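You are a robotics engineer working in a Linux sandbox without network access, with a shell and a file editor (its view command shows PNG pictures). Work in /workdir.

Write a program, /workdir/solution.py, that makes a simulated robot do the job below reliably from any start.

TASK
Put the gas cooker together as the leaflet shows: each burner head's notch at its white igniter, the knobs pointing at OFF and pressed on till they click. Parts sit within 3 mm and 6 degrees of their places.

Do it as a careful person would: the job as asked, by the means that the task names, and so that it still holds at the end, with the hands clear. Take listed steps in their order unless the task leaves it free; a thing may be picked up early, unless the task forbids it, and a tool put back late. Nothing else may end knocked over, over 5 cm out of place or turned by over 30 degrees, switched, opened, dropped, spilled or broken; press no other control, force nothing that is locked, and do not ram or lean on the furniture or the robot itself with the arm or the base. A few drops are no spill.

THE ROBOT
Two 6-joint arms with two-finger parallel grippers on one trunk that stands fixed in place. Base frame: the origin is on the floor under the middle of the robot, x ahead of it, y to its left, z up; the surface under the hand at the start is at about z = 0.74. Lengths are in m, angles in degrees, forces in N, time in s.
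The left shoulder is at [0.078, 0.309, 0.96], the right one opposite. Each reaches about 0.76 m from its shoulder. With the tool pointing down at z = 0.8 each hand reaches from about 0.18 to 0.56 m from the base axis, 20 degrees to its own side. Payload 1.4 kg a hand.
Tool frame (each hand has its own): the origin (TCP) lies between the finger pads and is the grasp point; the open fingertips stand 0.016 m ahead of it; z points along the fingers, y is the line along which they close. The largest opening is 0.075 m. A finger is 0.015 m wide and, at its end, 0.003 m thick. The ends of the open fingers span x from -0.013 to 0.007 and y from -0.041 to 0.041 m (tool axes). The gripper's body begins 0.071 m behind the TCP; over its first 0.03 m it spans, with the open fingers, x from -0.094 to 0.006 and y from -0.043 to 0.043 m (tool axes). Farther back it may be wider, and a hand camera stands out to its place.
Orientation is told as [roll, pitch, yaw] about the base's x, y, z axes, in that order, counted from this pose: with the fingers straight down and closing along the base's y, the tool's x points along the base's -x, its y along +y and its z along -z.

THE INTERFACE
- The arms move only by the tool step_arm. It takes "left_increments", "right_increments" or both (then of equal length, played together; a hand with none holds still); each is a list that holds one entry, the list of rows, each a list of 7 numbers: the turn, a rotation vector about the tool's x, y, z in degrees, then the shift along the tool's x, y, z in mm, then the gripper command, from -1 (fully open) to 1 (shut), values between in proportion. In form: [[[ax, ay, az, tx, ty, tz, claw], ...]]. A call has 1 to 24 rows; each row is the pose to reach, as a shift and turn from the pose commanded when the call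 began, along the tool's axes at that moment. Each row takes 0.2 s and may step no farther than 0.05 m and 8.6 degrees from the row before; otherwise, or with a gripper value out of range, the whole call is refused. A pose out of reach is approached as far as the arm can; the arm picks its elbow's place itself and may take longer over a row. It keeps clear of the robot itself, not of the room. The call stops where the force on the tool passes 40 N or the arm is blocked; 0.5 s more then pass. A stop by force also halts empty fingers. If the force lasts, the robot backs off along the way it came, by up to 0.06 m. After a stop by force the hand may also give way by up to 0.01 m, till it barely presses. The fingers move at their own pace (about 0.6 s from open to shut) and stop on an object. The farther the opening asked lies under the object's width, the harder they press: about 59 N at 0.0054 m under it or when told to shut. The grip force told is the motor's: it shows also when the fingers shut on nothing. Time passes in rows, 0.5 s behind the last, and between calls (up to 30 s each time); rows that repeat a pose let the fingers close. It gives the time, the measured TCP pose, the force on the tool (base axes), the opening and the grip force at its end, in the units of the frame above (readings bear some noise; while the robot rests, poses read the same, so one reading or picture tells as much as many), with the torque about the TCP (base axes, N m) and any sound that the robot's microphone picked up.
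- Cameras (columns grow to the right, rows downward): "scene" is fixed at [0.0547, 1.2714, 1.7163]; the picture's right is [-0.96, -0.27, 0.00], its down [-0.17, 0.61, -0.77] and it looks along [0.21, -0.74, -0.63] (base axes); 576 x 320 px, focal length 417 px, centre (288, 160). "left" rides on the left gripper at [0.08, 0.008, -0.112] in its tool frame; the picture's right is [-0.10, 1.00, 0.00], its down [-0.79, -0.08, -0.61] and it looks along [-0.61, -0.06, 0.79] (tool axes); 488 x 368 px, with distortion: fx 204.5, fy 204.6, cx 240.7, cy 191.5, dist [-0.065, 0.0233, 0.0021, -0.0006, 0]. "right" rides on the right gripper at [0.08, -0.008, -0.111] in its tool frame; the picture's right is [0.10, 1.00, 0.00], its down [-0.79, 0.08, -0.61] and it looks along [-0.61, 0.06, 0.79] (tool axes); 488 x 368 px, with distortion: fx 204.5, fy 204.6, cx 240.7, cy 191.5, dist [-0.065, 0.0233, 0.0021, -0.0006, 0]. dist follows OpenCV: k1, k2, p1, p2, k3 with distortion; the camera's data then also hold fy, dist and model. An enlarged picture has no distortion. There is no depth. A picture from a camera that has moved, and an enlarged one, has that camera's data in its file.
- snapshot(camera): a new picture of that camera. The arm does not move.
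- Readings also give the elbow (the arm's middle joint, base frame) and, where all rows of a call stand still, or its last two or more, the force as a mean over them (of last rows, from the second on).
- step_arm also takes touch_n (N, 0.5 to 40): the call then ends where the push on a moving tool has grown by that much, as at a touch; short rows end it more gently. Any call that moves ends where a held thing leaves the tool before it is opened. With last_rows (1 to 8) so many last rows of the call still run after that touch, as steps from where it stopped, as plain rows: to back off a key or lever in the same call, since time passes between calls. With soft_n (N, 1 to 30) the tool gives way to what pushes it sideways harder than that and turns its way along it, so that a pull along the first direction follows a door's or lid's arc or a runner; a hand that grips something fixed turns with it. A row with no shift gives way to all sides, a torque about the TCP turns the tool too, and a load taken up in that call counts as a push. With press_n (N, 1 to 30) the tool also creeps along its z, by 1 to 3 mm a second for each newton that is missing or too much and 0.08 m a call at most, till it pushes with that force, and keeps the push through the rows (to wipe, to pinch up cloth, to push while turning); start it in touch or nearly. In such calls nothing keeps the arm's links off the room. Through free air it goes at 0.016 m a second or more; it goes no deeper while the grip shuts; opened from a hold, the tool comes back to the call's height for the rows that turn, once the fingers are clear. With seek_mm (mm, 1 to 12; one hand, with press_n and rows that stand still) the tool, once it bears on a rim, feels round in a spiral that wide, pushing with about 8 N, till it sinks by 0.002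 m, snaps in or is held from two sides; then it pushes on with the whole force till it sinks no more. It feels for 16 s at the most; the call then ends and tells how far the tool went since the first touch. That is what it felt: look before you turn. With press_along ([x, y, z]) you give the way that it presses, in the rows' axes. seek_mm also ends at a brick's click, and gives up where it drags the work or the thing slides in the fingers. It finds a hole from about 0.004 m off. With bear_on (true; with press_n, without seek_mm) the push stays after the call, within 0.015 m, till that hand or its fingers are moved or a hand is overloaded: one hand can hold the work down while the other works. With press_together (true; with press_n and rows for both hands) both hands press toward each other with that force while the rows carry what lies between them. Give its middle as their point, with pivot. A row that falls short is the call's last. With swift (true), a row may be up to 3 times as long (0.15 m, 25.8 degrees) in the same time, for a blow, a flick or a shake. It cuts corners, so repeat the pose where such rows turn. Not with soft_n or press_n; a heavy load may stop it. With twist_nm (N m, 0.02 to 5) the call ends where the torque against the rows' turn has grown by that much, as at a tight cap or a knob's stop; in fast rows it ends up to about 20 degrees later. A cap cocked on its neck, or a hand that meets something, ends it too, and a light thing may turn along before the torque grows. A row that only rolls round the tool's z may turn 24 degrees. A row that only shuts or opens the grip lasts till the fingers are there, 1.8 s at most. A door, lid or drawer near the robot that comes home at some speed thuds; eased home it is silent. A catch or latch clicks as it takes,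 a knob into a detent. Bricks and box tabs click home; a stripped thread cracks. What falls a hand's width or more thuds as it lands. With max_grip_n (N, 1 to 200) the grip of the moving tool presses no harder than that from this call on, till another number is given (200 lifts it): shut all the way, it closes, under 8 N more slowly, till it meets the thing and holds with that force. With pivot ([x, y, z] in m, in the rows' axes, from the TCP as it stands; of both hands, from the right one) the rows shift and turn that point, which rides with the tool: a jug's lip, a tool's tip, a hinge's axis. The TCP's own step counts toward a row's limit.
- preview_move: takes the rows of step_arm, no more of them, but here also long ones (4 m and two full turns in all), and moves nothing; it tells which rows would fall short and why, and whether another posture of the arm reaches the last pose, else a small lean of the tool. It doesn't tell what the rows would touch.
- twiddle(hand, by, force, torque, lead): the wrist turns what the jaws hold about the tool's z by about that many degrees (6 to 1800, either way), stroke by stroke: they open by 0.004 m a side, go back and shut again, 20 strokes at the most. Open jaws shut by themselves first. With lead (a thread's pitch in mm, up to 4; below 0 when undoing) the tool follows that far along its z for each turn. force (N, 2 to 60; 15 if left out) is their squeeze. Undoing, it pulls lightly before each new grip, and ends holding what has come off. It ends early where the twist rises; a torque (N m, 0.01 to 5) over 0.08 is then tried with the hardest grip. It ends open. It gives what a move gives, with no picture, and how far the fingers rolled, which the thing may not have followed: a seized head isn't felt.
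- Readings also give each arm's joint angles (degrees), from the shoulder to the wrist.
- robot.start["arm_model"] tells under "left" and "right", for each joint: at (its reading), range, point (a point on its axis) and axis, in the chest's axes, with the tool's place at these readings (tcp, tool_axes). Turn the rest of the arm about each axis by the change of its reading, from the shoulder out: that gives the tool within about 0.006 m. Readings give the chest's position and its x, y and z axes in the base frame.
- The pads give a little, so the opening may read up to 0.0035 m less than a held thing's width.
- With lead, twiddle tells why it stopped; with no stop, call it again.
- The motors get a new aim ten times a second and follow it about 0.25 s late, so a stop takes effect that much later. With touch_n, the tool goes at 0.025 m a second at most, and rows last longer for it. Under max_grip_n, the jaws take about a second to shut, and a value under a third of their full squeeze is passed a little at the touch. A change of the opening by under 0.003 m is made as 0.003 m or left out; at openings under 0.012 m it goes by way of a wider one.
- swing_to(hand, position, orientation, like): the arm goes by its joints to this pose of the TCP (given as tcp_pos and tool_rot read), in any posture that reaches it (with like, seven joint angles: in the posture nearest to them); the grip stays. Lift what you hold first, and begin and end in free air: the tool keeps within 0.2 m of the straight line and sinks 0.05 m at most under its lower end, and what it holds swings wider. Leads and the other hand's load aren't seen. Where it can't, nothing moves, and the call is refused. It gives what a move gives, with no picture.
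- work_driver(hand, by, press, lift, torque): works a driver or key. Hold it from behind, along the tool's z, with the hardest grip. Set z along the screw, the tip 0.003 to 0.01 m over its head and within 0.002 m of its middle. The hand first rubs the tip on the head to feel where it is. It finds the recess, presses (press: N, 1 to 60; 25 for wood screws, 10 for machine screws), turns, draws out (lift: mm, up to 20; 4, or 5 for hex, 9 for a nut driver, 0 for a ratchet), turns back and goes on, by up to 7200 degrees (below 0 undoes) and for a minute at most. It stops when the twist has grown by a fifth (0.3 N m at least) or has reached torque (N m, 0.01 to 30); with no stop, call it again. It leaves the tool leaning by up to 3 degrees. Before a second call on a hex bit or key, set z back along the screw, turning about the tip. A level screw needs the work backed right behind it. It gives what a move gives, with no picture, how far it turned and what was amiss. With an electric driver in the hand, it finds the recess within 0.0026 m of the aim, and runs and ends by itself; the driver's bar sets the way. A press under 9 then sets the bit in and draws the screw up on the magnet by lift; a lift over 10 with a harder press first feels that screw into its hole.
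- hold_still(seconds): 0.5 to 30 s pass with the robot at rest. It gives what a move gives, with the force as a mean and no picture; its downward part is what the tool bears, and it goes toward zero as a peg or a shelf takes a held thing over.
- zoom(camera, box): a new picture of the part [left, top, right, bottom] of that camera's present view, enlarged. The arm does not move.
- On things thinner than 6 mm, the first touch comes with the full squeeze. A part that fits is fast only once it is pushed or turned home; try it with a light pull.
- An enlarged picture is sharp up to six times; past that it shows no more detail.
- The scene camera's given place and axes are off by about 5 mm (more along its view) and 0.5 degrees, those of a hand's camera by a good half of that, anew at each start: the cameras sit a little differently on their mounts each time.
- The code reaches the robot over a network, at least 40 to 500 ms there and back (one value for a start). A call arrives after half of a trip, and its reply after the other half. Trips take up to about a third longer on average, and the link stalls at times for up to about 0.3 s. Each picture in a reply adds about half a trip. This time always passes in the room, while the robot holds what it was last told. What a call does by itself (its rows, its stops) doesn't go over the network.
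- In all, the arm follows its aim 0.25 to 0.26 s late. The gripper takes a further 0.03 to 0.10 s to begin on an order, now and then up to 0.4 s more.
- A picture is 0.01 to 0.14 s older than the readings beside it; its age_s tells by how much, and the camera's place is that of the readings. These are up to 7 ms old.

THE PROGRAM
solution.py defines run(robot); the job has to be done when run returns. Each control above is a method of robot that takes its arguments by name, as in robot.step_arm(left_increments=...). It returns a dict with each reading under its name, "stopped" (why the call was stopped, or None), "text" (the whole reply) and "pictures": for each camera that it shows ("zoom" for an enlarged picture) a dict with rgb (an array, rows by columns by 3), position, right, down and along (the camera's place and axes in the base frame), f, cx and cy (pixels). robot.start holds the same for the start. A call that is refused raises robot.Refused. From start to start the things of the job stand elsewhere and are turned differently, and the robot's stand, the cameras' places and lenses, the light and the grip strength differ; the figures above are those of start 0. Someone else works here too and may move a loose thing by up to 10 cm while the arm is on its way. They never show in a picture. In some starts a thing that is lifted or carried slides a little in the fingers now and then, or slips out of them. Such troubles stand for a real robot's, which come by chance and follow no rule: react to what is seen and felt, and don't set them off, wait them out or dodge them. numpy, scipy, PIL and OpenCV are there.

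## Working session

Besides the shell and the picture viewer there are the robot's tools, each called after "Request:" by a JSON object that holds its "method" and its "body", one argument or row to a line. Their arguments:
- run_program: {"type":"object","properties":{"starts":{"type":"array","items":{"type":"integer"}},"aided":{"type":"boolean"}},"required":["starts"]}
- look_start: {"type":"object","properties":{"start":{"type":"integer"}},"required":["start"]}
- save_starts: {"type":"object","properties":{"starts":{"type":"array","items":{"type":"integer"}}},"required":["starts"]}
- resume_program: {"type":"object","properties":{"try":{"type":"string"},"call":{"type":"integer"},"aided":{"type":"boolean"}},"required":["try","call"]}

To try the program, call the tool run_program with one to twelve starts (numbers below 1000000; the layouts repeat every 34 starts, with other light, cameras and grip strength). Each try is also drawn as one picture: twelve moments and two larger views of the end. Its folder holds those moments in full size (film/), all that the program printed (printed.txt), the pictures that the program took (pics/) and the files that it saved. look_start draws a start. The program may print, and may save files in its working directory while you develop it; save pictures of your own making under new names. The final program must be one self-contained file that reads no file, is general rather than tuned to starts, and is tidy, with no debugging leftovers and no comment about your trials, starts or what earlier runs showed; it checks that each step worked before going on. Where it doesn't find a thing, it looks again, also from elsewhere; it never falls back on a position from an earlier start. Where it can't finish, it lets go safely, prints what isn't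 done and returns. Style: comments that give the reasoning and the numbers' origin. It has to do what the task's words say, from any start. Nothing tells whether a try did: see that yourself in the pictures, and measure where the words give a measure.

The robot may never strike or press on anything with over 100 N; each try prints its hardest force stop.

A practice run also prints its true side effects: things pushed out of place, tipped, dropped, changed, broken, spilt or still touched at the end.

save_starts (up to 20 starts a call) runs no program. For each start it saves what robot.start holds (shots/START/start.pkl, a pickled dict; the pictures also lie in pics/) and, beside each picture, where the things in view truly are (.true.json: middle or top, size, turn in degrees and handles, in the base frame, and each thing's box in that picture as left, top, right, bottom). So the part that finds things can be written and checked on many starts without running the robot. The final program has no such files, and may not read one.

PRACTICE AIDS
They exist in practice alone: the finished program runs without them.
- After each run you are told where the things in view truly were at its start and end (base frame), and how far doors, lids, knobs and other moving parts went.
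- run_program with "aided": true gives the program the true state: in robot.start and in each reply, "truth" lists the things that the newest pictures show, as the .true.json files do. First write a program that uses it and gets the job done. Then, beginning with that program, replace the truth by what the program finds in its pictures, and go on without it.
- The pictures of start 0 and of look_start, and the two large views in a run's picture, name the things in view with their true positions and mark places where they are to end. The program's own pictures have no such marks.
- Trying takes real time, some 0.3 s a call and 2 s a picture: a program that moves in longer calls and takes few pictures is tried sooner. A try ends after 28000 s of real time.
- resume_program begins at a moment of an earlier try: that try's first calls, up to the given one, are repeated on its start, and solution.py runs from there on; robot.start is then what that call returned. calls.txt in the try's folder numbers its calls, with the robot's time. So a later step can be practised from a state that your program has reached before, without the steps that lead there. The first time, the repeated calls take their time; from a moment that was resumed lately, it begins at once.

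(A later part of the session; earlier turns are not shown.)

```bash
cd /workdir && cat src/a_base.py src/b_shapes.py
```

```text
"""Put the gas cooker together.

Every thing is known by its outline.  The hand cameras fit these outlines to their pictures, which
gives a thing's pose relative to the camera to a few tenths of a millimetre.  The arms' own readings
are off by up to a centimetre, so they only carry the hand from one look to the next: each grasp and
each placing is steered by what the camera sees of the part and of its seat.

Poses are 4 x 4 matrices, lengths are metres and angles radians; shapes are written in millimetres.
"""
import math
import re
from contextlib import suppress

import cv2
import numpy as np
from scipy.spatial import ConvexHull

cv2.setNumThreads(1)

MM = 0.001
DEG = math.pi / 180
TABLE = 0.74                # height of the table, from the task
HOB = TABLE + 0.0623        # height of the cooker's top sheet
HIGH_UP = TABLE + 0.25      # hands at this height pass over everything
UP = np.array([0.0, 0.0, 1.0])


class Trouble(Exception):
    """A step did not work; the caller looks again and tries anew."""


# ---------------------------------------------------------------- poses

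def pose(rotation=None, position=(0, 0, 0)):
    T = np.eye(4)
    if rotation is not None:
        T[:3, :3] = rotation
    T[:3, 3] = position
    return T


def turn(vector):
    return cv2.Rodrigues(np.asarray(vector, float))[0]


def turn_x(a):
    c, s = math.cos(a), math.sin(a)
    return np.array([[1, 0, 0], [0, c, -s], [0, s, c]])


def turn_y(a):
    c, s = math.cos(a), math.sin(a)
    return np.array([[c, 0, s], [0, 1, 0], [-s, 0, c]])


def turn_z(a):
    c, s = math.cos(a), math.sin(a)
    return np.array([[c, -s, 0], [s, c, 0], [0, 0, 1]])


def inverse(T):
    return pose(T[:3, :3].T, -T[:3, :3].T @ T[:3, 3])


def carried(T, points):
    return np.asarray(points, float) @ T[:3, :3].T + T[:3, 3]


def from_vector(x):
    """The pose with shift x[:3] and rotation vector x[3:]."""
    return pose(turn(x[3:]), x[:3])


def to_vector(T):
    R = T[:3, :3]
    axis = np.array([R[2, 1] - R[1, 2], R[0, 2] - R[2, 0], R[1, 0] - R[0, 1]]) / 2
    sine = np.linalg.norm(axis)
    return np.r_[T[:3, 3], axis * math.atan2(sine, (np.trace(R) - 1) / 2) / max(sine, 1e-12)]


def between(A, B):
    """B as seen from A, as a vector."""
    return to_vector(inverse(A) @ B)


def flat(x, y, z, yaw=0.0):
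    return pose(turn_z(yaw), (x, y, z))


def yaw_of(T):
    return math.atan2(T[1, 0] - T[0, 1], T[0, 0] + T[1, 1])


def tilt_of(T):
    return math.acos(min(1.0, T[2, 2]))


def shifted(T, shift):
    return pose(T[:3, :3], T[:3, 3] + shift)


def raised(T, height):
    return shifted(T, height * UP)


def hand_down(heading, lean=0.0):
    """Fingers down, the camera behind them as seen along `heading`, their tips leaning ahead."""
    return turn_z(heading) @ turn_y(math.pi - lean)


def grid(reach, step):
    """Level shifts that fill a disc."""
    n = int(reach / step + 0.5)
    x, y = np.mgrid[-n:n + 1, -n:n + 1].reshape(2, -1) * step
    return np.c_[x, y, 0 * x][np.hypot(x, y) < reach + step / 2]


# ---------------------------------------------------------------- shapes

class Shape:
    """Edges that show in a picture, and solids that hide edges and stand in the hand's way."""

    def __init__(self):
        self.arcs, self.lines, self.sides, self.tubes, self.hulls = [], [], [], [], []

    def arc(self, radius, z, centre=(0, 0), gap=0.0, weight=1.0):
        """A level circle, left open for `gap` to each side of its -y."""
        self.arcs.append((np.array([*centre, z]) * MM, radius * MM, gap, weight))

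    def path(self, *points, weight=1.0, key=False):
        """Straight edges; those marked `key` tell how the thing is turned."""
        points = np.array(points, float) * MM
        self.lines += [(a, b, weight, key) for a, b in zip(points, points[1:])]

    def tube(self, radius, low, high, centre=(0, 0), bore=0.0, weight=1.0):
        """An upright cylinder; with a weight, its two side outlines count as edges."""
        self.tubes.append(np.array([*centre, bore, radius, low, high]) * MM)
        if weight:
            self.sides.append((np.array(centre) * MM, radius * MM, low * MM, high * MM, weight))

    def solid(self, corners):
        planes = ConvexHull(np.array(corners, float) * MM).equations
        self.hulls.append(np.unique(planes.round(7), axis=0))

    def box(self, low, high, yaw=0.0):
        self.solid([turn_z(yaw) @ (x, y, z) for x in (low[0], high[0])
                    for y in (low[1], high[1]) for z in (low[2], high[2])])

    def sample(self, eye, step):
        """Rows of point (3), direction (3), weight and key, `step` apart along all edges."""
        def spread(length):
            n = max(1, round(length / step))
            return (np.arange(n) + 0.5) / n

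        rows = [np.zeros((0, 8))]
        for centre, radius, gap, weight in self.arcs:
            span = 2 * (math.pi - gap)
            a = gap - math.pi / 2 + span * spread(radius * span)
            c, s, o = np.cos(a), np.sin(a), 0 * a
            rows.append(np.column_stack([centre + radius * np.column_stack([c, s, o]), -s, c, o, o + weight, o]))
        lines = list(self.lines)
        for centre, radius, low, high, weight in self.sides:
            dx, dy = eye[:2] - centre
            if math.hypot(dx, dy) > 1.1 * radius:
                for side in (-1, 1):
                    a = math.atan2(dy, dx) + side * math.acos(radius / math.hypot(dx, dy))
                    foot = np.array([centre[0] + radius * math.cos(a), centre[1] + radius * math.sin(a), low])
                    lines.append((foot, foot + (high - low) * UP, weight, False))
        for a, b, weight, key in lines:
            length = np.linalg.norm(b - a)
            t = spread(length)[:, None]
            rows.append(np.hstack([a + t * (b - a), 0 * t + [*(b - a) / length, weight, key]]))
        return np.vstack(rows)

    def hides(self, points, eye, grow):
        """Which points lie behind the solids, grown by `grow`, as seen from the eye."""
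        ray = eye - points
        hidden = np.zeros(len(points), bool)
        rise = np.where(np.abs(ray[:, 2]) < 1e-9, 1e-9, ray[:, 2])
        run = (ray[:, :2] ** 2).sum(1) + 1e-12
        for x, y, bore, radius, low, high in self.tubes:
            a, b = (low - grow - points[:, 2]) / rise, (high + grow - points[:, 2]) / rise
            enter, leave = np.maximum(np.minimum(a, b), 0), np.minimum(np.maximum(a, b), 1)
            start = points[:, :2] - (x, y)
            nearest = np.clip(-(start * ray[:, :2]).sum(1) / run, enter, leave)
            r = np.linalg.norm(start + np.array([nearest, enter, leave])[..., None] * ray[:, :2], axis=2)
            hidden |= (leave > enter) & (r[0] < radius + grow) & (r[1:].max(0) > (bore - grow if bore else -1))
        for planes in self.hulls:
            rate = ray @ planes[:, :3].T
            rate[np.abs(rate) < 1e-12] = 1e-12
            t = (grow - points @ planes[:, :3].T - planes[:, 3]) / rate
            hidden |= np.where(rate < 0, t, 0).max(1, initial=0) < np.where(rate > 0, t, 1).min(1, initial=1)
        return hidden

    def gaps(self, points):
        """A lower bound of each point's distance from the solids."""
        gap = np.full(len(points), 1.0)
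        for x, y, bore, radius, low, high in self.tubes:
            r = np.hypot(points[:, 0] - x, points[:, 1] - y)
            across = np.maximum(r - radius, bore - r) if bore else r - radius
            gap = np.minimum(gap, np.maximum(across, np.maximum(points[:, 2] - high, low - points[:, 2])))
        for planes in self.hulls:
            gap = np.minimum(gap, (points @ planes[:, :3].T + planes[:, 3]).max(1))
        return gap


# All sizes below were measured in enlarged pictures of the things themselves.
# The cooker's frame: middle of the top sheet, +y from the knobs to the burners (toward OFF).
LARGE, SMALL = (-102.0, 39.5), (102.0, 39.5)            # the burners' axes
SPINDLES = (-46.0, -86.5), (46.0, -86.5)
HALF_X, HALF_Y = 196.2, 124.7


def cooker_shape():
    s = Shape()
    x, y = HALF_X, HALF_Y
    s.path((-x, -y, 0), (x, -y, 0), (x, y, 0), (-x, y, 0), (-x, -y, 0), weight=0.4)
    s.box((-x, -y, -62), (x, y, 0))
    s.box((x, 62, -30), (x + 31, 78, -14))              # the gas pipe
    for centre, cup, igniter in ((LARGE, 20, 28), (SMALL, 16, 22)):
        mouth = cup - 3.6
        for radius, z, weight in ((34, 0, 0.5), (34, 4, 1), (32, 6, 1), (cup, 6, 0.5), (cup, 20, 1),
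                                  (mouth, 20, 1), (mouth - 1.5, 18.5, 1)):
            s.arc(radius, z, centre, weight=weight)
        s.tube(34, 0, 4, centre)
        s.tube(32, 0, 6, centre, weight=0)
        s.tube(cup, 6, 20, centre, bore=mouth)
        s.tube(mouth, 0, 18.5, centre, bore=mouth - 1.5, weight=0)
        s.tube(2.25, 6, 28, (centre[0], centre[1] - igniter))
        s.tube(1.0, 28, 33, (centre[0], centre[1] - igniter), weight=0)
    for x, y in SPINDLES:
        for radius, z in ((11, 0), (11, 3), (1.8, 14.5)):
            s.arc(radius, z, (x, y))
        s.tube(11, 0, 3, (x, y), weight=0)
        s.tube(2.8, 3, 12.5, (x, y))
        s.path((x, y + 22, 0), (x + 4.45, y + 33, 0), (x - 4.45, y + 33, 0), (x, y + 22, 0))
    return s


def tray_shape():
    s = Shape()
    for radius, z, weight in ((68, 14, 1), (63.4, 14, 1), (54.5, 3, 1), (34.6, 3, 1), (34.6, 0, 0.5)):
        s.arc(radius, z, weight=weight)
    s.tube(54.5, 0, 3, bore=34.6, weight=0)
    for bore, radius, low, high in ((57, 59.5, 3, 6), (60.2, 62.5, 7, 10), (63.4, 66.5, 11.5, 14)):
        s.tube(radius, low, high, bore=bore, weight=0)  # the sloping wall, in steps
    return s


def head_shape(radius, mouth, notch, spigot):
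    """The notch is at -y."""
    s = Shape()
    gap = math.asin(notch / radius)
    rim, back = -radius * math.cos(gap), 4.4 - radius
    s.arc(radius, 26, gap=gap)
    s.arc(radius, 13, gap=gap, weight=0.5)
    s.arc(mouth, 26)
    s.arc(mouth - 1.2, 24.8)
    s.arc(mouth - 1.2, 19, weight=0.5)
    s.path((-notch, rim, 26), (-notch, back, 26), (notch, back, 26), (notch, rim, 26), weight=2, key=True)
    s.tube(radius, 13, 26, bore=mouth)
    s.tube(mouth, 13, 24.8, bore=mouth - 1.2, weight=0)
    s.tube(mouth, 13, 19, weight=0)
    s.tube(spigot, 2, 13, weight=0.5)
    return s


def ring_shape():
    s = Shape()
    for radius, z, weight in ((29, 15, 1), (29, 6, 0.5), (13.1, 15, 1), (11.9, 13.8, 1), (11.9, 0, 0.3)):
        s.arc(radius, z, weight=weight)
    s.tube(29, 6, 15, bore=13.1)
    s.tube(17.3, 0, 13.8, bore=11.9, weight=0)
    return s


def cap_shape(radius):
    s = Shape()
    s.arc(radius, 11)
    s.arc(radius, 5)
    s.tube(radius, 5, 11)
    s.tube(radius * 0.5, 0, 13, weight=0)
    return s


def support_shape():
    """The four arms lie along x and y."""
    s = Shape()
    for radius in (73, 69.6):
        s.arc(radius, 0)
        s.arc(radius, 12)
    s.tube(73, 0, 12, bore=69.6, weight=0)
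    profile = (78, 0), (78, 59), (37.4, 59), (37.4, 50.5), (71.6, 50.5), (71.6, 12)
    for yaw in np.arange(4) * 90 * DEG:
        s.box((71.6, -1.55, 0), (78, 1.55, 59), yaw)
        s.box((37.4, -1.55, 50.5), (78, 1.55, 59), yaw)
        for y in (-1.55, 1.55):
            s.path(*[turn_z(yaw) @ (x, y, z) for x, z in profile], key=True)
    return s


def knob_shape():
    """The white line is at +y."""
    s = Shape()
    s.arc(17, 9)
    s.arc(18, 0)
    s.tube(17, 0, 9, weight=0)
    s.solid([(x * a, y * b, z) for x in (-1, 1) for y in (-1, 1)
             for a, b, z in ((5.5, 15.2, 9), (3.7, 17, 9), (5.5, 15.2, 19.2), (3.7, 17, 19.2), (3.7, 15.2, 21))])
    s.path(*[(x, y, 21.2) for x, y in ((-1.07, 3.94), (-1.07, 16.57), (1.07, 16.57), (1.07, 3.94), (-1.07, 3.94))],
           weight=2, key=True)
    return s


# A finger in the tool's frame: x, z and how thick it is there.  The first row is the corner of
# its tip on the camera's side, which is the lowest point of a hand that leans.
FINGER = np.array([(6.5, 16, 3.1), (-6, 16, 3.1), (-26, -11.5, 7.8), (7, -11.5, 7.8),
                   (8.3, -54, 24.4), (-58, -54, 24.4), (-92, -71, 30), (8.3, -71, 30)])
TIP = np.array([FINGER[0, 0], 0, FINGER[0, 1]]) * MM


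def finger_edges(width):
    """The outlines of the fingers that their own camera sees."""
    s = Shape()
    half = width / MM / 2
    for side in (-1, 1):
        for chain in (((6.6, 3.1, 15.8), (7, 7.8, -11.5), (8.3, 24.4, -54)),
                      ((6.5, 0.2, 16), (-6, 0, 15.3), (-38.4, 0.7, -28.5))):
            s.path(*[(x, side * (half + y), z) for x, y, z in chain])
    return s


def hand_shape(width):
    """What of the hand hides things from its own camera."""
    s = Shape()
    half = width / MM / 2
    for side in (-1, 1):
        for rows in (FINGER[:4], FINGER[2:6], FINGER[4:]):
            s.solid([(x, side * (half + y), z) for x, z, thick in rows for y in (0, thick)])
    s.box((-95, -70, -110), (8, 70, -68))
    return s


def hand_points(width):
    """Points all over the fingers, the gripper's body and the camera, to keep clear of things."""
    rim = [a + t * (b - a) for a, b in zip(FINGER[[1, 1, 0, 2, 3, 5, 4]], FINGER[[0, 2, 3, 5, 4, 6, 7]])
           for t in np.linspace(0, 1, 5)]
    points = [(x, side * (width / MM / 2 + y), z) for x, z, thick in rim for y in (0, thick) for side in (-1, 1)]
    points += [(x, y, z) for x in (-94, -44, 6) for y in (-43, 0, 43) for z in (-71, -101)]
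    points += [turn_z(a) @ (r, 0, z) - (44, 0, 0) for r, z in ((43, -120), (43, -140), (31, -170), (31, -205))
               for a in np.arange(8) * 45 * DEG]
    points += [(x, y, z) for x, z in ((91, -105), (103, -123), (84, -141), (69, -122)) for y in (-23, 0, 23)]
    points += [(x, 0, -118) for x in (20, 35, 50)]
    return np.array(points) * MM
```

```bash
cd /workdir && cat src/c_vision.py
```

```text
# ---------------------------------------------------------------- fitting shapes to pictures

def read_image(image, where):
    where = where.astype(np.float32)
    return cv2.remap(image, where[..., 0], where[..., 1], cv2.INTER_LINEAR, borderMode=cv2.BORDER_REPLICATE)


class View:
    """One picture.  Poses given to it are in its camera's frame."""

    def __init__(self, picture):
        self.image = cv2.GaussianBlur(picture["rgb"].astype(np.float32), (0, 0), 0.8)
        self.size = np.array(self.image.shape[1::-1])
        self.focal = np.array([picture["f"], picture.get("fy", picture["f"])], np.float32)
        self.dist = picture.get("dist")
        # An enlarged picture counts from the corner of its first pixel, a plain one from the middle.
        self.centre = np.array([picture["cx"], picture["cy"]], np.float32) - (0.5 if self.dist is None else 0)
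        left, _, right = np.linalg.svd(np.c_[picture["right"], picture["down"], picture["along"]])
        self.told = pose(left @ right, picture["position"])
        grain = self.image - cv2.GaussianBlur(self.image, (0, 0), 1.5)
        self.noise = max(0.25, 1.5 * float(np.median(np.abs(grain[::2, ::2]))))
        self.ridges, self.maps = None, {}

    def project(self, points):
        depth = np.maximum(points[..., 2], 1e-3)
        x, y = points[..., 0] / depth, points[..., 1] / depth
        if self.dist is not None:
            k1, k2, p1, p2, _ = self.dist
            r2 = x * x + y * y
            k = 1 + r2 * (k1 + k2 * r2)
            x, y = x * k + 2 * p1 * x * y + p2 * (r2 + 2 * x * x), y * k + p1 * (r2 + 2 * y * y) + 2 * p2 * x * y
        return np.stack([x, y], -1) * self.focal + self.centre

    def inside(self, pixels, margin=3):
        return np.all((pixels > margin) & (pixels < self.size - 1 - margin), axis=-1)

    def across(self, rows, T):
        """For edge rows at pose T: camera points, pixels, picture normals, and foreshortening."""
        points = carried(T, rows[:, :3])
        pixels = self.project(points)
        along = self.project(points + 1e-4 * rows[:, 3:6] @ T[:3, :3].T) - pixels
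        length = np.linalg.norm(along, axis=1) + 1e-12
        normals = np.column_stack([-along[:, 1], along[:, 0]]) / length[:, None]
        return points, pixels, normals, length * 1e4 * points[:, 2] / self.focal[0]

    def outline(self, members, T, blockers=(), spacing=4):
        """The edge rows of a group of (shape, pose in the group) that should show, the group at T.

        Blockers are (shape, pose, margin); the margin covers the doubt about where they are."""
        groups = []
        for shape, place in members:
            eye = inverse(T @ place)[:3, 3]
            rows = shape.sample(eye, spacing * np.linalg.norm(eye) / self.focal[0])
            rows[:, :3], rows[:, 3:6] = carried(place, rows[:, :3]), rows[:, 3:6] @ place[:3, :3].T
            groups.append(rows)
        rows = np.vstack(groups)
        points, pixels, _, shown = self.across(rows, T)
        rows[:, 6] *= np.minimum(shown, 1)
        keep = (shown > 0.2) & self.inside(pixels) & (points[:, 2] > 0.02)
        rows, points = rows[keep], points[keep]
        for shape, place, margin in [(s, T @ p, -0.2 * MM) for s, p in members] + list(blockers):
            back = inverse(place)
            keep = ~shape.hides(carried(back, points), back[:3, 3], margin)
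            rows, points = rows[keep], points[keep]
        return rows

    def edges(self, pixels, normals, reach):
        """The offset and strength (0 to 1) of the likeliest edge along each normal.

        Only sharp steps that run along the expected edge count, which leaves out shadows and grain."""
        half = math.ceil(reach) + 4
        steps = np.arange(-half, half + 1.0)
        line = pixels[:, None] + steps[None, :, None] * normals[:, None]
        along = np.column_stack([normals[:, 1], -normals[:, 0]])[:, None]
        a, b, c = (read_image(self.image, line + o * along) for o in (-1.5, 0, 1.5))
        mean = (a + b + c) / 3
        slope = np.sqrt(((mean[:, 2:] - mean[:, :-2]) ** 2).mean(2)) / 2
        askew = np.sqrt(((a - c) ** 2).mean(2))[:, 4:-4] / 3
        peak, before, after = slope[:, 3:-3], slope[:, 2:-4], slope[:, 4:-2]
        ridge = peak - np.minimum.reduce([slope[:, :-6], slope[:, 1:-5], slope[:, 5:-1], slope[:, 6:]])
        good = (peak >= before) & (peak > after) & (ridge > 1.5 * self.noise) & (askew < 0.6 * peak)
        strength = good * ridge / (np.abs(ridge) + 5 * self.noise)
        offset = steps[4:-4] + np.clip(0.5 * (before - after) / np.minimum(before - 2 * peak + after, -1e-6), -0.5, 0.5)
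        best = np.arange(len(pixels)), np.argmax(strength * np.exp(-2 * (offset / reach) ** 2), 1)
        return offset[best], strength[best]

    def edge_maps(self, slack):
        """For 12 directions, how well an edge within `slack` pixels agrees, less the clutter there."""
        if self.ridges is None:
            gx, gy = (cv2.Sobel(self.image, cv2.CV_32F, *order) / 8 for order in ((1, 0), (0, 1)))
            a, b = (gx * gx - gy * gy).mean(2), (2 * gx * gy).mean(2)
            angle = 0.5 * np.arctan2(cv2.GaussianBlur(b, (0, 0), 1), cv2.GaussianBlur(a, (0, 0), 1))
            slope = np.hypot(a, b) ** 0.5
            pixels = np.stack(np.meshgrid(*map(np.arange, self.size)), -1).astype(np.float32)
            normals = np.stack([np.cos(angle), np.sin(angle)], -1)
            beside = [read_image(slope, pixels + o * normals) for o in (-1, 1, -2, 2, -3, 3)]
            ridge = slope - np.minimum.reduce(beside[2:])
            good = (slope >= beside[0]) & (slope >= beside[1]) & (ridge > 2 * self.noise)
            strength = good * ridge / (np.abs(ridge) + 8 * self.noise)
            self.ridges = [strength * np.maximum(np.cos(2 * angle - k * math.pi / 6), 0) ** 4 for k in range(12)]
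        if slack not in self.maps:
            disc = cv2.getStructuringElement(cv2.MORPH_ELLIPSE, (2 * round(0.7 * slack) + 1,) * 2)
            maps = np.array([cv2.GaussianBlur(cv2.dilate(r, disc), (0, 0), 0.45 * slack) for r in self.ridges])
            maps -= 0.7 * maps.mean(0)
            maps[:, [0, -1]] = maps[:, :, [0, -1]] = 0
            self.maps[slack] = maps
        return self.maps[slack]

    def scores(self, rows, T, shifts, slack):
        """How well the edge rows agree with the picture, at T moved by each shift of its own frame."""
        if len(rows) < 4:
            return np.zeros(len(shifts))
        points, _, normals, _ = self.across(rows, T)
        direction = np.round(np.arctan2(normals[:, 1], normals[:, 0]) * 12 / math.pi).astype(int) % 12
        maps, result = self.edge_maps(slack), []
        for part in np.array_split(shifts @ T[:3, :3].T, 1 + len(shifts) * len(rows) // 100000):
            pixels = self.project(points.astype(np.float32) + part[:, None].astype(np.float32))
            pixels = np.clip(np.rint(pixels), 0, self.size - 1).astype(int)
            result.append(maps[direction, pixels[..., 1], pixels[..., 0]] @ rows[:, 6] / rows[:, 6].sum())
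        return np.concatenate(result)

    def equations(self, rows, T, reach):
        """How the pose moves each edge point across its edge, how far it should, and with what weight."""
        points, pixels, normals, _ = self.across(rows, T)
        offset, strength = self.edges(pixels, normals, reach)
        rate = np.column_stack([((self.project(points + 1e-5 * axis) - pixels) * normals).sum(1) * 1e5
                                for axis in T[:3, :3].T])
        return np.hstack([rate, np.cross(rows[:, :3], rate)]), offset, strength, rows[:, 6]


class Sighting:
    """A fitted pose with its covariance.

    quality, keyed: the shares of the outline, and of its key edges, that lie on edges of the picture;
    length, key_length: how much of each is in sight."""

    def __init__(self, place, covariance=None, quality=0.0, keyed=0.0, length=0.0, key_length=0.0):
        self.place, self.covariance, self.quality, self.keyed = place, covariance, quality, keyed
        self.length, self.key_length = length, key_length

    @property
    def key_missed(self):
        """The key edges should show, but do not."""
        return self.key_length > 6 and self.keyed < 0.3


def fit(views, members, start, prior, doubt, blockers=(), reaches=(8, 6, 4, 3, 2, 2)):
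    """Pull a group's outline onto the edges of pictures taken from one spot.

    `doubt` holds the standard deviations of `prior` along and about the group's own axes."""
    T, stiffness = start, np.diag(np.asarray(doubt, float) ** -2)
    for i, reach in enumerate(reaches):
        if i % 3 == 0:
            outlines = [view.outline(members, T, blockers) for view in views]
        if sum(map(len, outlines)) < 12:
            return Sighting(T)
        found = [view.equations(rows, T, reach) for view, rows in zip(views, outlines) if len(rows)]
        rate, offset, strength, weight = (np.concatenate(column) for column in zip(*found))
        step, home = np.zeros(6), between(T, prior)
        for power in (1, 2, 2, 2):                      # points far from their edge count less and less
            miss = (offset - rate @ step) / max(0.5, reach / 4)
            w = weight * strength / (1 + miss ** 2) ** power / max(1, reach / 2) ** 2
            normal = rate.T @ (rate * w[:, None]) + stiffness
            step = np.linalg.solve(normal, rate.T @ (w * offset) + stiffness @ home)
        T = T @ from_vector(step)
    on_edge = np.minimum(2 * strength, 1) * np.exp(-0.5 * ((offset - rate @ step) / 0.8) ** 2)
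    key = weight * np.vstack(outlines)[:, 7]
    return Sighting(T, np.linalg.inv(normal), weight @ on_edge / weight.sum(), key @ on_edge / (key.sum() + 3),
                    weight.sum(), key.sum())


def search(views, members, prior, doubt, blockers=(), reach=0.008, yaws=(0.0,), tries=2):
    """Scan the first view for the group within `reach` of the prior, then fit the best matches."""
    view = views[0]
    pixel = np.linalg.norm(prior[:3, 3]) / view.focal[0]
    slack = int(np.clip(reach / pixel / 10, 3, 8))
    shifts = grid(reach, slack * pixel)
    starts = []
    for yaw in yaws:
        T = prior @ flat(0, 0, 0, yaw)
        scores = view.scores(view.outline(members, T, blockers, 8), T, shifts, slack)
        for _ in range(tries):
            best = np.argmax(scores)
            starts.append((scores[best], T @ pose(position=shifts[best])))
            scores[np.linalg.norm(shifts - shifts[best], axis=1) < 2.5 * slack * pixel] = -1
    starts.sort(key=lambda start: -start[0])
    reaches = (2 * slack, 1.6 * slack, 1.3 * slack, 8, 6, 4, 3, 2, 2)
    best = Sighting(prior)
    for _, T in starts[:tries]:
        seen = fit(views, members, T, T, doubt, blockers, sorted(reaches, reverse=True))
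        best = max(best, seen, key=lambda s: s.quality)
        if best.quality > 0.7:
            break
    return best


def find_turn(view, shape, T, period):
    """The pose turned about its own axis to where the key edges agree best with the picture."""
    eye = inverse(T)[:3, 3]
    rows = shape.sample(eye, 4 * np.linalg.norm(eye) / view.focal[0])
    rows = rows[rows[:, 7] > 0]
    poses = [T @ flat(0, 0, 0, yaw) for yaw in np.arange(-period / 2, period / 2, 2 * DEG)]
    return max(poses, key=lambda P: view.scores(rows, P, np.zeros((1, 3)), 4)[0])


def locate(view, kind, prior, doubt, blockers, reach, turn_known=True, tries=13):
    """Find a part within `reach` of the prior, and how it is turned.

    A poor match is tried anew from other heights and tilts."""
    best = Sighting(prior)
    nudges = [np.zeros(6)] + [k * s * doubt[i] * np.eye(6)[i] for k in (1.5, 3) for i in (2, 3, 4) for s in (1, -1)]
    for nudge in nudges[:tries]:
        seen = search([view], kind.members, prior @ from_vector(nudge), doubt, blockers, reach)
        if kind.folds and not (turn_known and seen.keyed > 0.5):
            T = find_turn(view, kind.shape, seen.place, 2 * math.pi / kind.folds)
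            turned = fit([view], kind.members, T, T, doubt, blockers)
            if turned.keyed > (max(seen.keyed + 0.15, 0.3) if turn_known else seen.keyed):
                seen = turned
        best = max(best, seen, key=lambda s: s.quality)
        if best.quality > 0.6:
            break
    return best
```

```bash
cd /workdir && cat src/d_arm.py src/e_kinds.py
```

```text
# ---------------------------------------------------------------- the arms

# The chain of robot.start["arm_model"]: azimuth, shoulder, elbow, wrist pitch, yaw and roll.
UPPER, FORE, BEND = 0.264, math.hypot(0.06, 0.245), math.atan2(0.06, 0.245)
WRIST, TOOL = 0.0741, np.array([0.044, 0, 0.1663])
LOW = np.array([-110, -84, 22, -86, -86, -116]) * DEG   # the joints' ranges, less about 2 degrees
HIGH = np.array([110, 114, 170, 86, 86, 116]) * DEG
FRICTION = np.array([0.17, 0.8, 0.55, 0.45, 0.55, 0.4]) * DEG   # how far each joint trails its command
PLAY = 0.17 * DEG                                       # the azimuth's gear play, to each side
OPEN = 0.075
FLIP = np.diag([-1.0, 1, -1])                           # the tool's axes at roll = pitch = yaw = 0


def forward(q):
    """The tool's pose, from the foot of the arm."""
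    a, b, c = q[1], q[1] + q[2], q[1] + q[2] + q[3]
    out = 0.02 + UPPER * math.sin(a) + FORE * math.sin(b - BEND) + WRIST * math.sin(c)
    up = UPPER * math.cos(a) + FORE * math.cos(b - BEND) + WRIST * math.cos(c)
    R = turn_z(q[0]) @ turn_y(c) @ turn_x(q[4]) @ turn_z(q[5])
    return pose(R, np.array([out * math.cos(q[0]), out * math.sin(q[0]), up]) + R @ TOOL)


def backward(T):
    """The joint angles for a tool pose, elbow up; None if the arm is too short."""
    x, y, z = T[:3, 3] - T[:3, :3] @ TOOL
    azimuth = math.atan2(y, x)
    R = turn_z(-azimuth) @ T[:3, :3]
    pitch = math.atan2(R[0, 2], R[2, 2]) % (2 * math.pi)
    out, up = math.hypot(x, y) - 0.02 - WRIST * math.sin(pitch), z - WRIST * math.cos(pitch)
    cosine = (out * out + up * up - UPPER ** 2 - FORE ** 2) / (2 * UPPER * FORE)
    if abs(cosine) > 1:
        return None
    bend = math.acos(cosine)
    shoulder = math.atan2(out, up) - math.atan2(FORE * math.sin(bend), UPPER + FORE * cosine)
    return np.array([azimuth, shoulder, bend + BEND, pitch - shoulder - bend - BEND,
                     -math.asin(max(-1.0, min(1.0, R[1, 2]))), math.atan2(R[1, 0], R[1, 1])])


class Arm:
    """One arm with its camera.  `q` are the joints as read; `tool` is where the hand really is."""

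    def __init__(self, robot, name, error):
        self.robot, self.name = robot, name
        self.foot = np.array([0.06, 0.3 if name == "left" else -0.3, 0.96])
        self.error = error                              # six joint offsets and a shift of the foot
        # A joint's command less its reading is friction times its direction, plus its sag under a load.
        self.lag = np.column_stack([FRICTION, 0 * FRICTION])
        self.lag_doubt = np.array([np.diag([0.3 * f, 0.3 * f]) ** 2 for f in FRICTION])
        self.q, self.play, self.opening = None, 0.0, OPEN
        self.snaps = 0                                  # how many snaps were heard while this arm moved
        self.note(robot.start)
        self.aim = None                                 # the joints last commanded, where known
        self.lens = View(robot.start["pictures"][name])
        self.mount = inverse(self.tool) @ self.lens.told    # the camera in the tool's frame
        self.load = None                                # the part in the fingers

    def note(self, reply):
        j, side = np.array(reply[self.name + "_joint angles"]) * DEG, np.sign(-self.foot[1])
        q = np.array([side * j[0], j[1], j[3], j[4], side * (j[5] - 90 * DEG), side * j[6]])
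        if self.q is not None:                          # the arm trails the motor by the play
            self.play = np.clip(self.play - (q[0] - self.q[0]), -PLAY, PLAY)
        self.q, self.width, self.reply = q, reply[self.name + "_width"], reply
        self.snaps += bool(re.search("heard:.*(snap|click)", reply.get("text", "")))

    def tool_at(self, q, play=0.0):
        q = q + self.error[:6]
        q[0] += play
        return shifted(forward(q), self.foot + self.error[6:])

    @property
    def tool(self):
        return self.tool_at(self.q, self.play)

    @property
    def eye(self):
        return self.tool @ self.mount

    def joints(self, T, margin=0.0):
        """The readings that put the tool at T; None if out of reach."""
        q = backward(shifted(T, -self.foot - self.error[6:]))
        if q is not None:
            q -= self.error[:6]
            if (q > LOW + margin).all() and (q < HIGH - margin).all():
                return q
        return None

    def line(self, start, end):
        """Joint angles along the straight way between two tool poses."""
        way = between(start, end)
        count = 1 + int(np.linalg.norm(way[:3]) / 0.015)
        if self.joints(end) is None:
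            raise Trouble("out of reach")
        return [self.joints_near(start @ from_vector(way * k / count)) for k in range(1, count + 1)]

    def joints_near(self, T):
        """Joints for T; where that is out of reach, for a pose that leans out more and lies nearer."""
        out = (T[:3, 3] - self.foot) * (1, 1, 0)
        out /= np.linalg.norm(out)
        for k in range(25):
            q = self.joints(pose(turn(np.cross(out, UP) * k * 2 * DEG) @ T[:3, :3], T[:3, 3] - k * 2 * MM * out))
            if q is not None:
                return q
        raise Trouble("out of reach")

    def load_to(self, place):
        """The tool's pose that brings the load to `place`; at the end of the reach it may tilt by 3 degrees."""
        across = np.cross(place[:3, 3] - self.foot, UP)
        for tilt in np.arange(0, 3.1, 0.5) * DEG:
            T = pose(turn(tilt * across / np.linalg.norm(across)) @ place[:3, :3], place[:3, 3]) @ inverse(self.load.held)
            if self.joints(T) is not None:
                return T
        raise Trouble("out of reach")

    def order(self, control, **arguments):
        """Call a control that moves the arm; it has to run to its end."""
        self.aim = None
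        try:
            self.note(control(**arguments))
        except self.robot.Refused as refusal:
            raise Trouble(f"a move was refused: {refusal}") from None
        if self.reply["stopped"] or "out of reach" in self.reply["text"]:
            raise Trouble(f"a move ended early: {self.reply['stopped'] or 'out of reach'}")

    def swing(self, q):
        """An absolute move; it also makes the commanded pose known again."""
        T = shifted(forward(q), self.foot)
        R = T[:3, :3] @ FLIP
        angles = math.atan2(R[2, 1], R[2, 2]), -math.asin(R[2, 0]), math.atan2(R[1, 0], R[0, 0])
        self.order(self.robot.swing_to, hand=self.name, position=T[:3, 3].tolist(),
                   orientation=[a / DEG for a in angles], like=list(self.reply[self.name + "_joint angles"]))
        self.aim = q

    def rows(self, start, poses):
        """The argument of step_arm that leads from one commanded pose through others."""
        ways, claw = [between(start, T) for T in poses], 1 - 2 * self.opening / OPEN
        return {self.name + "_increments": [[[*(w[3:] / DEG).tolist(), *(w[:3] / MM).tolist(), claw] for w in ways]]}

    def commanded(self):
        if self.aim is None:
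            self.swing(self.q)
        return forward(self.aim)

    def may_go(self, *poses):
        """Ask the robot whether it would let the tool go through these poses."""
        start, postures = self.commanded(), [self.joints(T) for T in poses]
        if any(q is None for q in postures):
            return False
        return "short" not in self.robot.preview_move(**self.rows(start, map(forward, postures)))["text"]

    def send(self, aims, **options):
        """Command joint angles, one set a row."""
        poses = [self.commanded()]
        for q in aims:                                  # split what exceeds a row's 50 mm and 8.6 degrees
            last = poses[-1]
            way = between(last, forward(q))
            count = 1 + int(max(np.linalg.norm(way[:3]) / 0.048, np.linalg.norm(way[3:]) / (8.3 * DEG)))
            poses += [last @ from_vector(way * k / count) for k in range(1, count + 1)]
        for first in range(1, len(poses), 24):
            self.order(self.robot.step_arm, **self.rows(poses[first - 1], poses[first:first + 24]), **options)
        self.aim = aims[-1]

    def follow(self, path, speed=0.15, free=True):
        """Move through joint angles, each joint commanded ahead by its friction and its play.

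        In `free` air the arm has to arrive, and its lag there refines the friction figures."""
        self.commanded()
        here = self.q + [self.play, 0, 0, 0, 0, 0]
        path = np.array([here, *path])
        ways = [between(forward(a), forward(b)) for a, b in zip(path, path[1:])]
        # Turning the hand by a radian counts like 0.25 m of travel.
        ends = np.cumsum([0] + [max(np.linalg.norm(w[:3]), 0.25 * np.linalg.norm(w[3:]), 1e-6) for w in ways])
        count = math.ceil(ends[-1] / (0.2 * speed))
        if count > 2:                                   # start and stop at half speed
            marks = np.r_[0, np.arange(0.5, count), count] / count
        else:
            marks = np.arange(count + 1) / count
        steps = np.column_stack([np.interp(marks * ends[-1], ends, column) for column in path.T])
        moves = np.diff(steps, axis=0)
        moving = np.abs(moves).sum(0) > 0.05 * DEG      # less is below what a joint can do
        aims = steps[1:] + np.sign(moves) * moving * self.lag[:, 0] + self.lag[:, 1]
        aims[:, 0] += np.sign(moves[:, 0]) * PLAY if moving[0] else -self.play
        self.send(aims)
        self.lag_doubt[:, 1, 1] += ends[-1] * (0.5 * FRICTION) ** 2
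        if free:
            lag = self.aim - self.q
            if np.abs(lag).max() > 4 * DEG:
                self.aim = None
                raise Trouble("the arm fell short")
            last = moves[-2:].sum(0)
            for j in np.flatnonzero((np.abs(last) > 0.5 * DEG) & (last * moves[-1] > 0)):
                rate, doubt = np.array([np.sign(last[j]), 1]), self.lag_doubt[j]
                gain = doubt @ rate / (rate @ doubt @ rate + (0.25 * DEG) ** 2)
                self.lag[j] += gain * (lag[j] - rate @ self.lag[j])
                doubt -= np.outer(gain, rate @ doubt)

    def hold(self, part):
        """Note a new load, or None; the joints' sag changes with it."""
        self.load = part
        self.lag[:, 1] = 0
        self.lag_doubt[:, 0, 1] = self.lag_doubt[:, 1, 0] = 0
        self.lag_doubt[:, 1, 1] = (FRICTION * (0.5 if part else 0.3)) ** 2

    def move(self, *poses, speed=0.08, free=True):
        """Go in straight lines through the tool poses."""
        self.follow([q for a, b in zip((self.tool, *poses), poses) for q in self.line(a, b)], speed, free)

    def press(self, force):
        """Push straight down with this force for three seconds."""
        self.commanded()
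        self.send([self.aim] * 15, press_n=force, press_along=(-self.tool[2, :3]).tolist())
        self.aim = None

    def set_fingers(self, opening):
        """Open or shut on the spot."""
        self.commanded()
        self.opening = opening
        self.send([self.aim] * 2)

    def picture(self, points=None, margin=0.0):
        """A picture from the hand: all of it, or enlarged round world points."""
        box = None
        if points is not None:
            points = carried(inverse(self.eye), points)
            pixels, size = self.lens.project(points), self.lens.size
            pad = margin / np.linalg.norm(points, axis=1).min() * self.lens.focal[0]
            low, high = np.maximum(pixels.min(0) - pad, 0), np.minimum(pixels.max(0) + pad, size)
            half = size / 2 * max(1 / 6, *((high - low) / size))    # sharp up to six times
            middle = np.clip((low + high) / 2, half, size - half)
            if half[0] < 0.4 * size[0]:
                box = [*(middle - half).tolist(), *(middle + half).tolist()]
        reply = self.robot.zoom(camera=self.name, box=box) if box else self.robot.snapshot(camera=self.name)
        return View(reply["pictures"]["zoom" if box else self.name])


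# ---------------------------------------------------------------- the parts

HEADINGS = 36                                           # grasps are tried every 10 degrees
ANY = range(HEADINGS)
OFF_NOTCH = [k for k in ANY if 4 <= k % 18 <= 14]       # no finger within 40 degrees of a head's notch
ARMS = range(0, HEADINGS, HEADINGS // 4)                # along the arms of a pan support


class Grasp:
    """The tool's pose in the part's frame, and the way the fingers come off it.

    span, opening: the fingers' width on the part and on the way to it;
    steps: the headings at which it can be used;
    swing: how the part moves, in its own frame, as the fingers shut on it."""

    def __init__(self, place, back, cost, span, opening, steps=ANY, swing=np.eye(4)):
        self.place, self.back, self.cost, self.steps, self.swing = place, back, cost, steps, swing
        self.span, self.opening = span, opening

    def turned(self, step):
        Z = flat(0, 0, 0, step * 2 * math.pi / HEADINGS)
        return Grasp(Z @ self.place, Z[:3, :3] @ self.back, self.cost, self.span, self.opening,
                     swing=Z @ self.swing @ Z.T)

    def tool(self, part_place, off=0.0):
        return part_place @ shifted(self.place, off * self.back)


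def side_grasps(depth, span, opening, steps=ANY, along=0, cost=0.0, leans=(-25, -12, 0, 12, 24, 34, 42, 48)):
    """The pads upright, the fingertips reaching down to `depth` (mm over the part's foot).

    Leaning about the closing line leaves the part level; leaning out adds to the arm's reach, and
    leaning in keeps the camera off the robot's platform."""
    grasps = []
    for lean in leans:
        R = hand_down(0, lean * DEG)
        pad = R @ (0.25 + 4.5 * np.clip(lean / 30, -1, 1), 0, 16)   # where the fingertip is deepest
        lowest = min((R @ (x, 0, z))[2] for x, z, _ in FINGER[:2])
        place = pose(R, np.array([along - pad[0], 0, depth - lowest]) * MM)
        grasps.append(Grasp(place, UP, cost + 0.3 * (lean / 30) ** 2, span * MM, opening * MM, steps))
    return grasps


def wall_grasps(slope=41.5, radius=60.3, depth=7):
    """The tray's wall between the pads, the fingers sloping as it does."""
    grasps = []
    sloped = hand_down(0, slope * DEG)
    for roll in (-90, 90):
        for lean in (-12, 0, 12):
            R = sloped @ turn_z(roll * DEG) @ turn_y(-lean * DEG)
            tip = np.array([-radius, 0, depth + abs(lean) / 12]) * MM
            grasps.append(Grasp(pose(R, tip - R @ (0, 0, TIP[2])), -sloped[:, 2], abs(lean) / 60, 4 * MM, 13 * MM))
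    return grasps


def post_grasps():
    """For a pan support at the end of the reach: its nearest post, also askew, so that it swings round."""
    grasps = []
    for skew in (0, -13, 13, -26, 26, -37, 37):
        for g in side_grasps(45, 3, 22, ARMS, -68, 0.3 + abs(skew) / 20, (44, 50, 55, 60)):
            g.swing = flat(-73 * MM, 0, 0, skew * DEG) @ flat(73 * MM, 0, 0)
            grasps.append(g)
    return grasps


class Kind:
    """What holds for all parts of one sort; lengths are given in mm.

    folds: how many turns about its axis look alike, 0 for a round part;
    seated: the height of its foot over the top sheet when it is home, `yaw` its turn there;
    entry, hover: how far above that it begins to go on, and is clear of everything at its seat."""

    def __init__(self, name, shape, radius, height, folds, seated, entry, hover, grasps, yaw=0, slack=1.4):
        self.name, self.shape, self.folds, self.grasps, self.yaw = name, shape, folds, grasps, yaw * DEG
        self.radius, self.height, self.seated, self.entry, self.hover = (
            v * MM for v in (radius, height, seated, entry, hover))
        self.members = [(shape, np.eye(4))]
        self.turns = range(0, HEADINGS, HEADINGS // folds if folds else 1)
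        rim = [turn_z(a) @ (self.radius, 0, 0) for a in np.arange(0, 360, 20) * DEG]
        self.points = np.array([p * k + z * UP for p in rim for k, z in ((1, 0), (0.5, 0), (1, self.height))])
        self.slack = slack * MM

    def way_off(self, grasp):
        """How far back from the grasp the fingertips are 6 mm over the part's top."""
        return (self.height + 6 * MM - carried(grasp.place, TIP)[2]) / grasp.back[2]


TRAY = Kind("tray", tray_shape(), 68, 14, 0, 0, 6, 45, wall_grasps())
LARGE_HEAD = Kind("large head", head_shape(29, 19.15, 5.27, 14.6), 29, 26, 1, 7.7, 12.5, 38,
                  side_grasps(13, 57, 72, OFF_NOTCH))
SMALL_HEAD = Kind("small head", head_shape(23, 14.15, 4.2, 10.6), 23, 26, 1, 7.7, 12.5, 38,
                  side_grasps(13, 45, 60, OFF_NOTCH))
RING = Kind("flame ring", ring_shape(), 29, 15, 0, 27.7, 6, 30, side_grasps(6, 57, 72))
LARGE_CAP = Kind("large cap", cap_shape(29.5), 29.5, 14, 0, 37.6, 5, 30, side_grasps(4, 57.5, 72))
SMALL_CAP = Kind("small cap", cap_shape(23.5), 23.5, 14, 0, 28.5, 5, 30, side_grasps(4, 45.5, 60))
SUPPORT = Kind("pan support", support_shape(), 78, 59, 4, 0, 14, 60,
               side_grasps(45, 3, 22, ARMS, -54) + side_grasps(45, 3, 22, ARMS, 54) + post_grasps(), yaw=45)
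KNOB = Kind("knob", knob_shape(), 18, 21, 1, 3, 11.5, 35,
            side_grasps(10.5, 11, 25, (9, 27)) + side_grasps(3, 33.5, 48, cost=0.5), slack=0.9)

# The leaflet's steps in their order; within a step the order is free.
STEPS = ([(TRAY, LARGE), (TRAY, SMALL)], [(LARGE_HEAD, LARGE), (SMALL_HEAD, SMALL)], [(RING, LARGE)],
         [(LARGE_CAP, LARGE), (SMALL_CAP, SMALL)], [(SUPPORT, LARGE), (SUPPORT, SMALL)],
         [(KNOB, SPINDLES[0]), (KNOB, SPINDLES[1])])
WANTED = [kind for step in STEPS for kind, _ in step]
KINDS = list(dict.fromkeys(WANTED))


class Part:
    def __init__(self, kind, place):
        self.kind = kind
        self.place = place                              # in the room, while it lies loose
        self.seat = None                                # in the cooker's frame, once it is on
        self.held = None                                # in the tool's frame, while it is carried
        self.grasp = None
```

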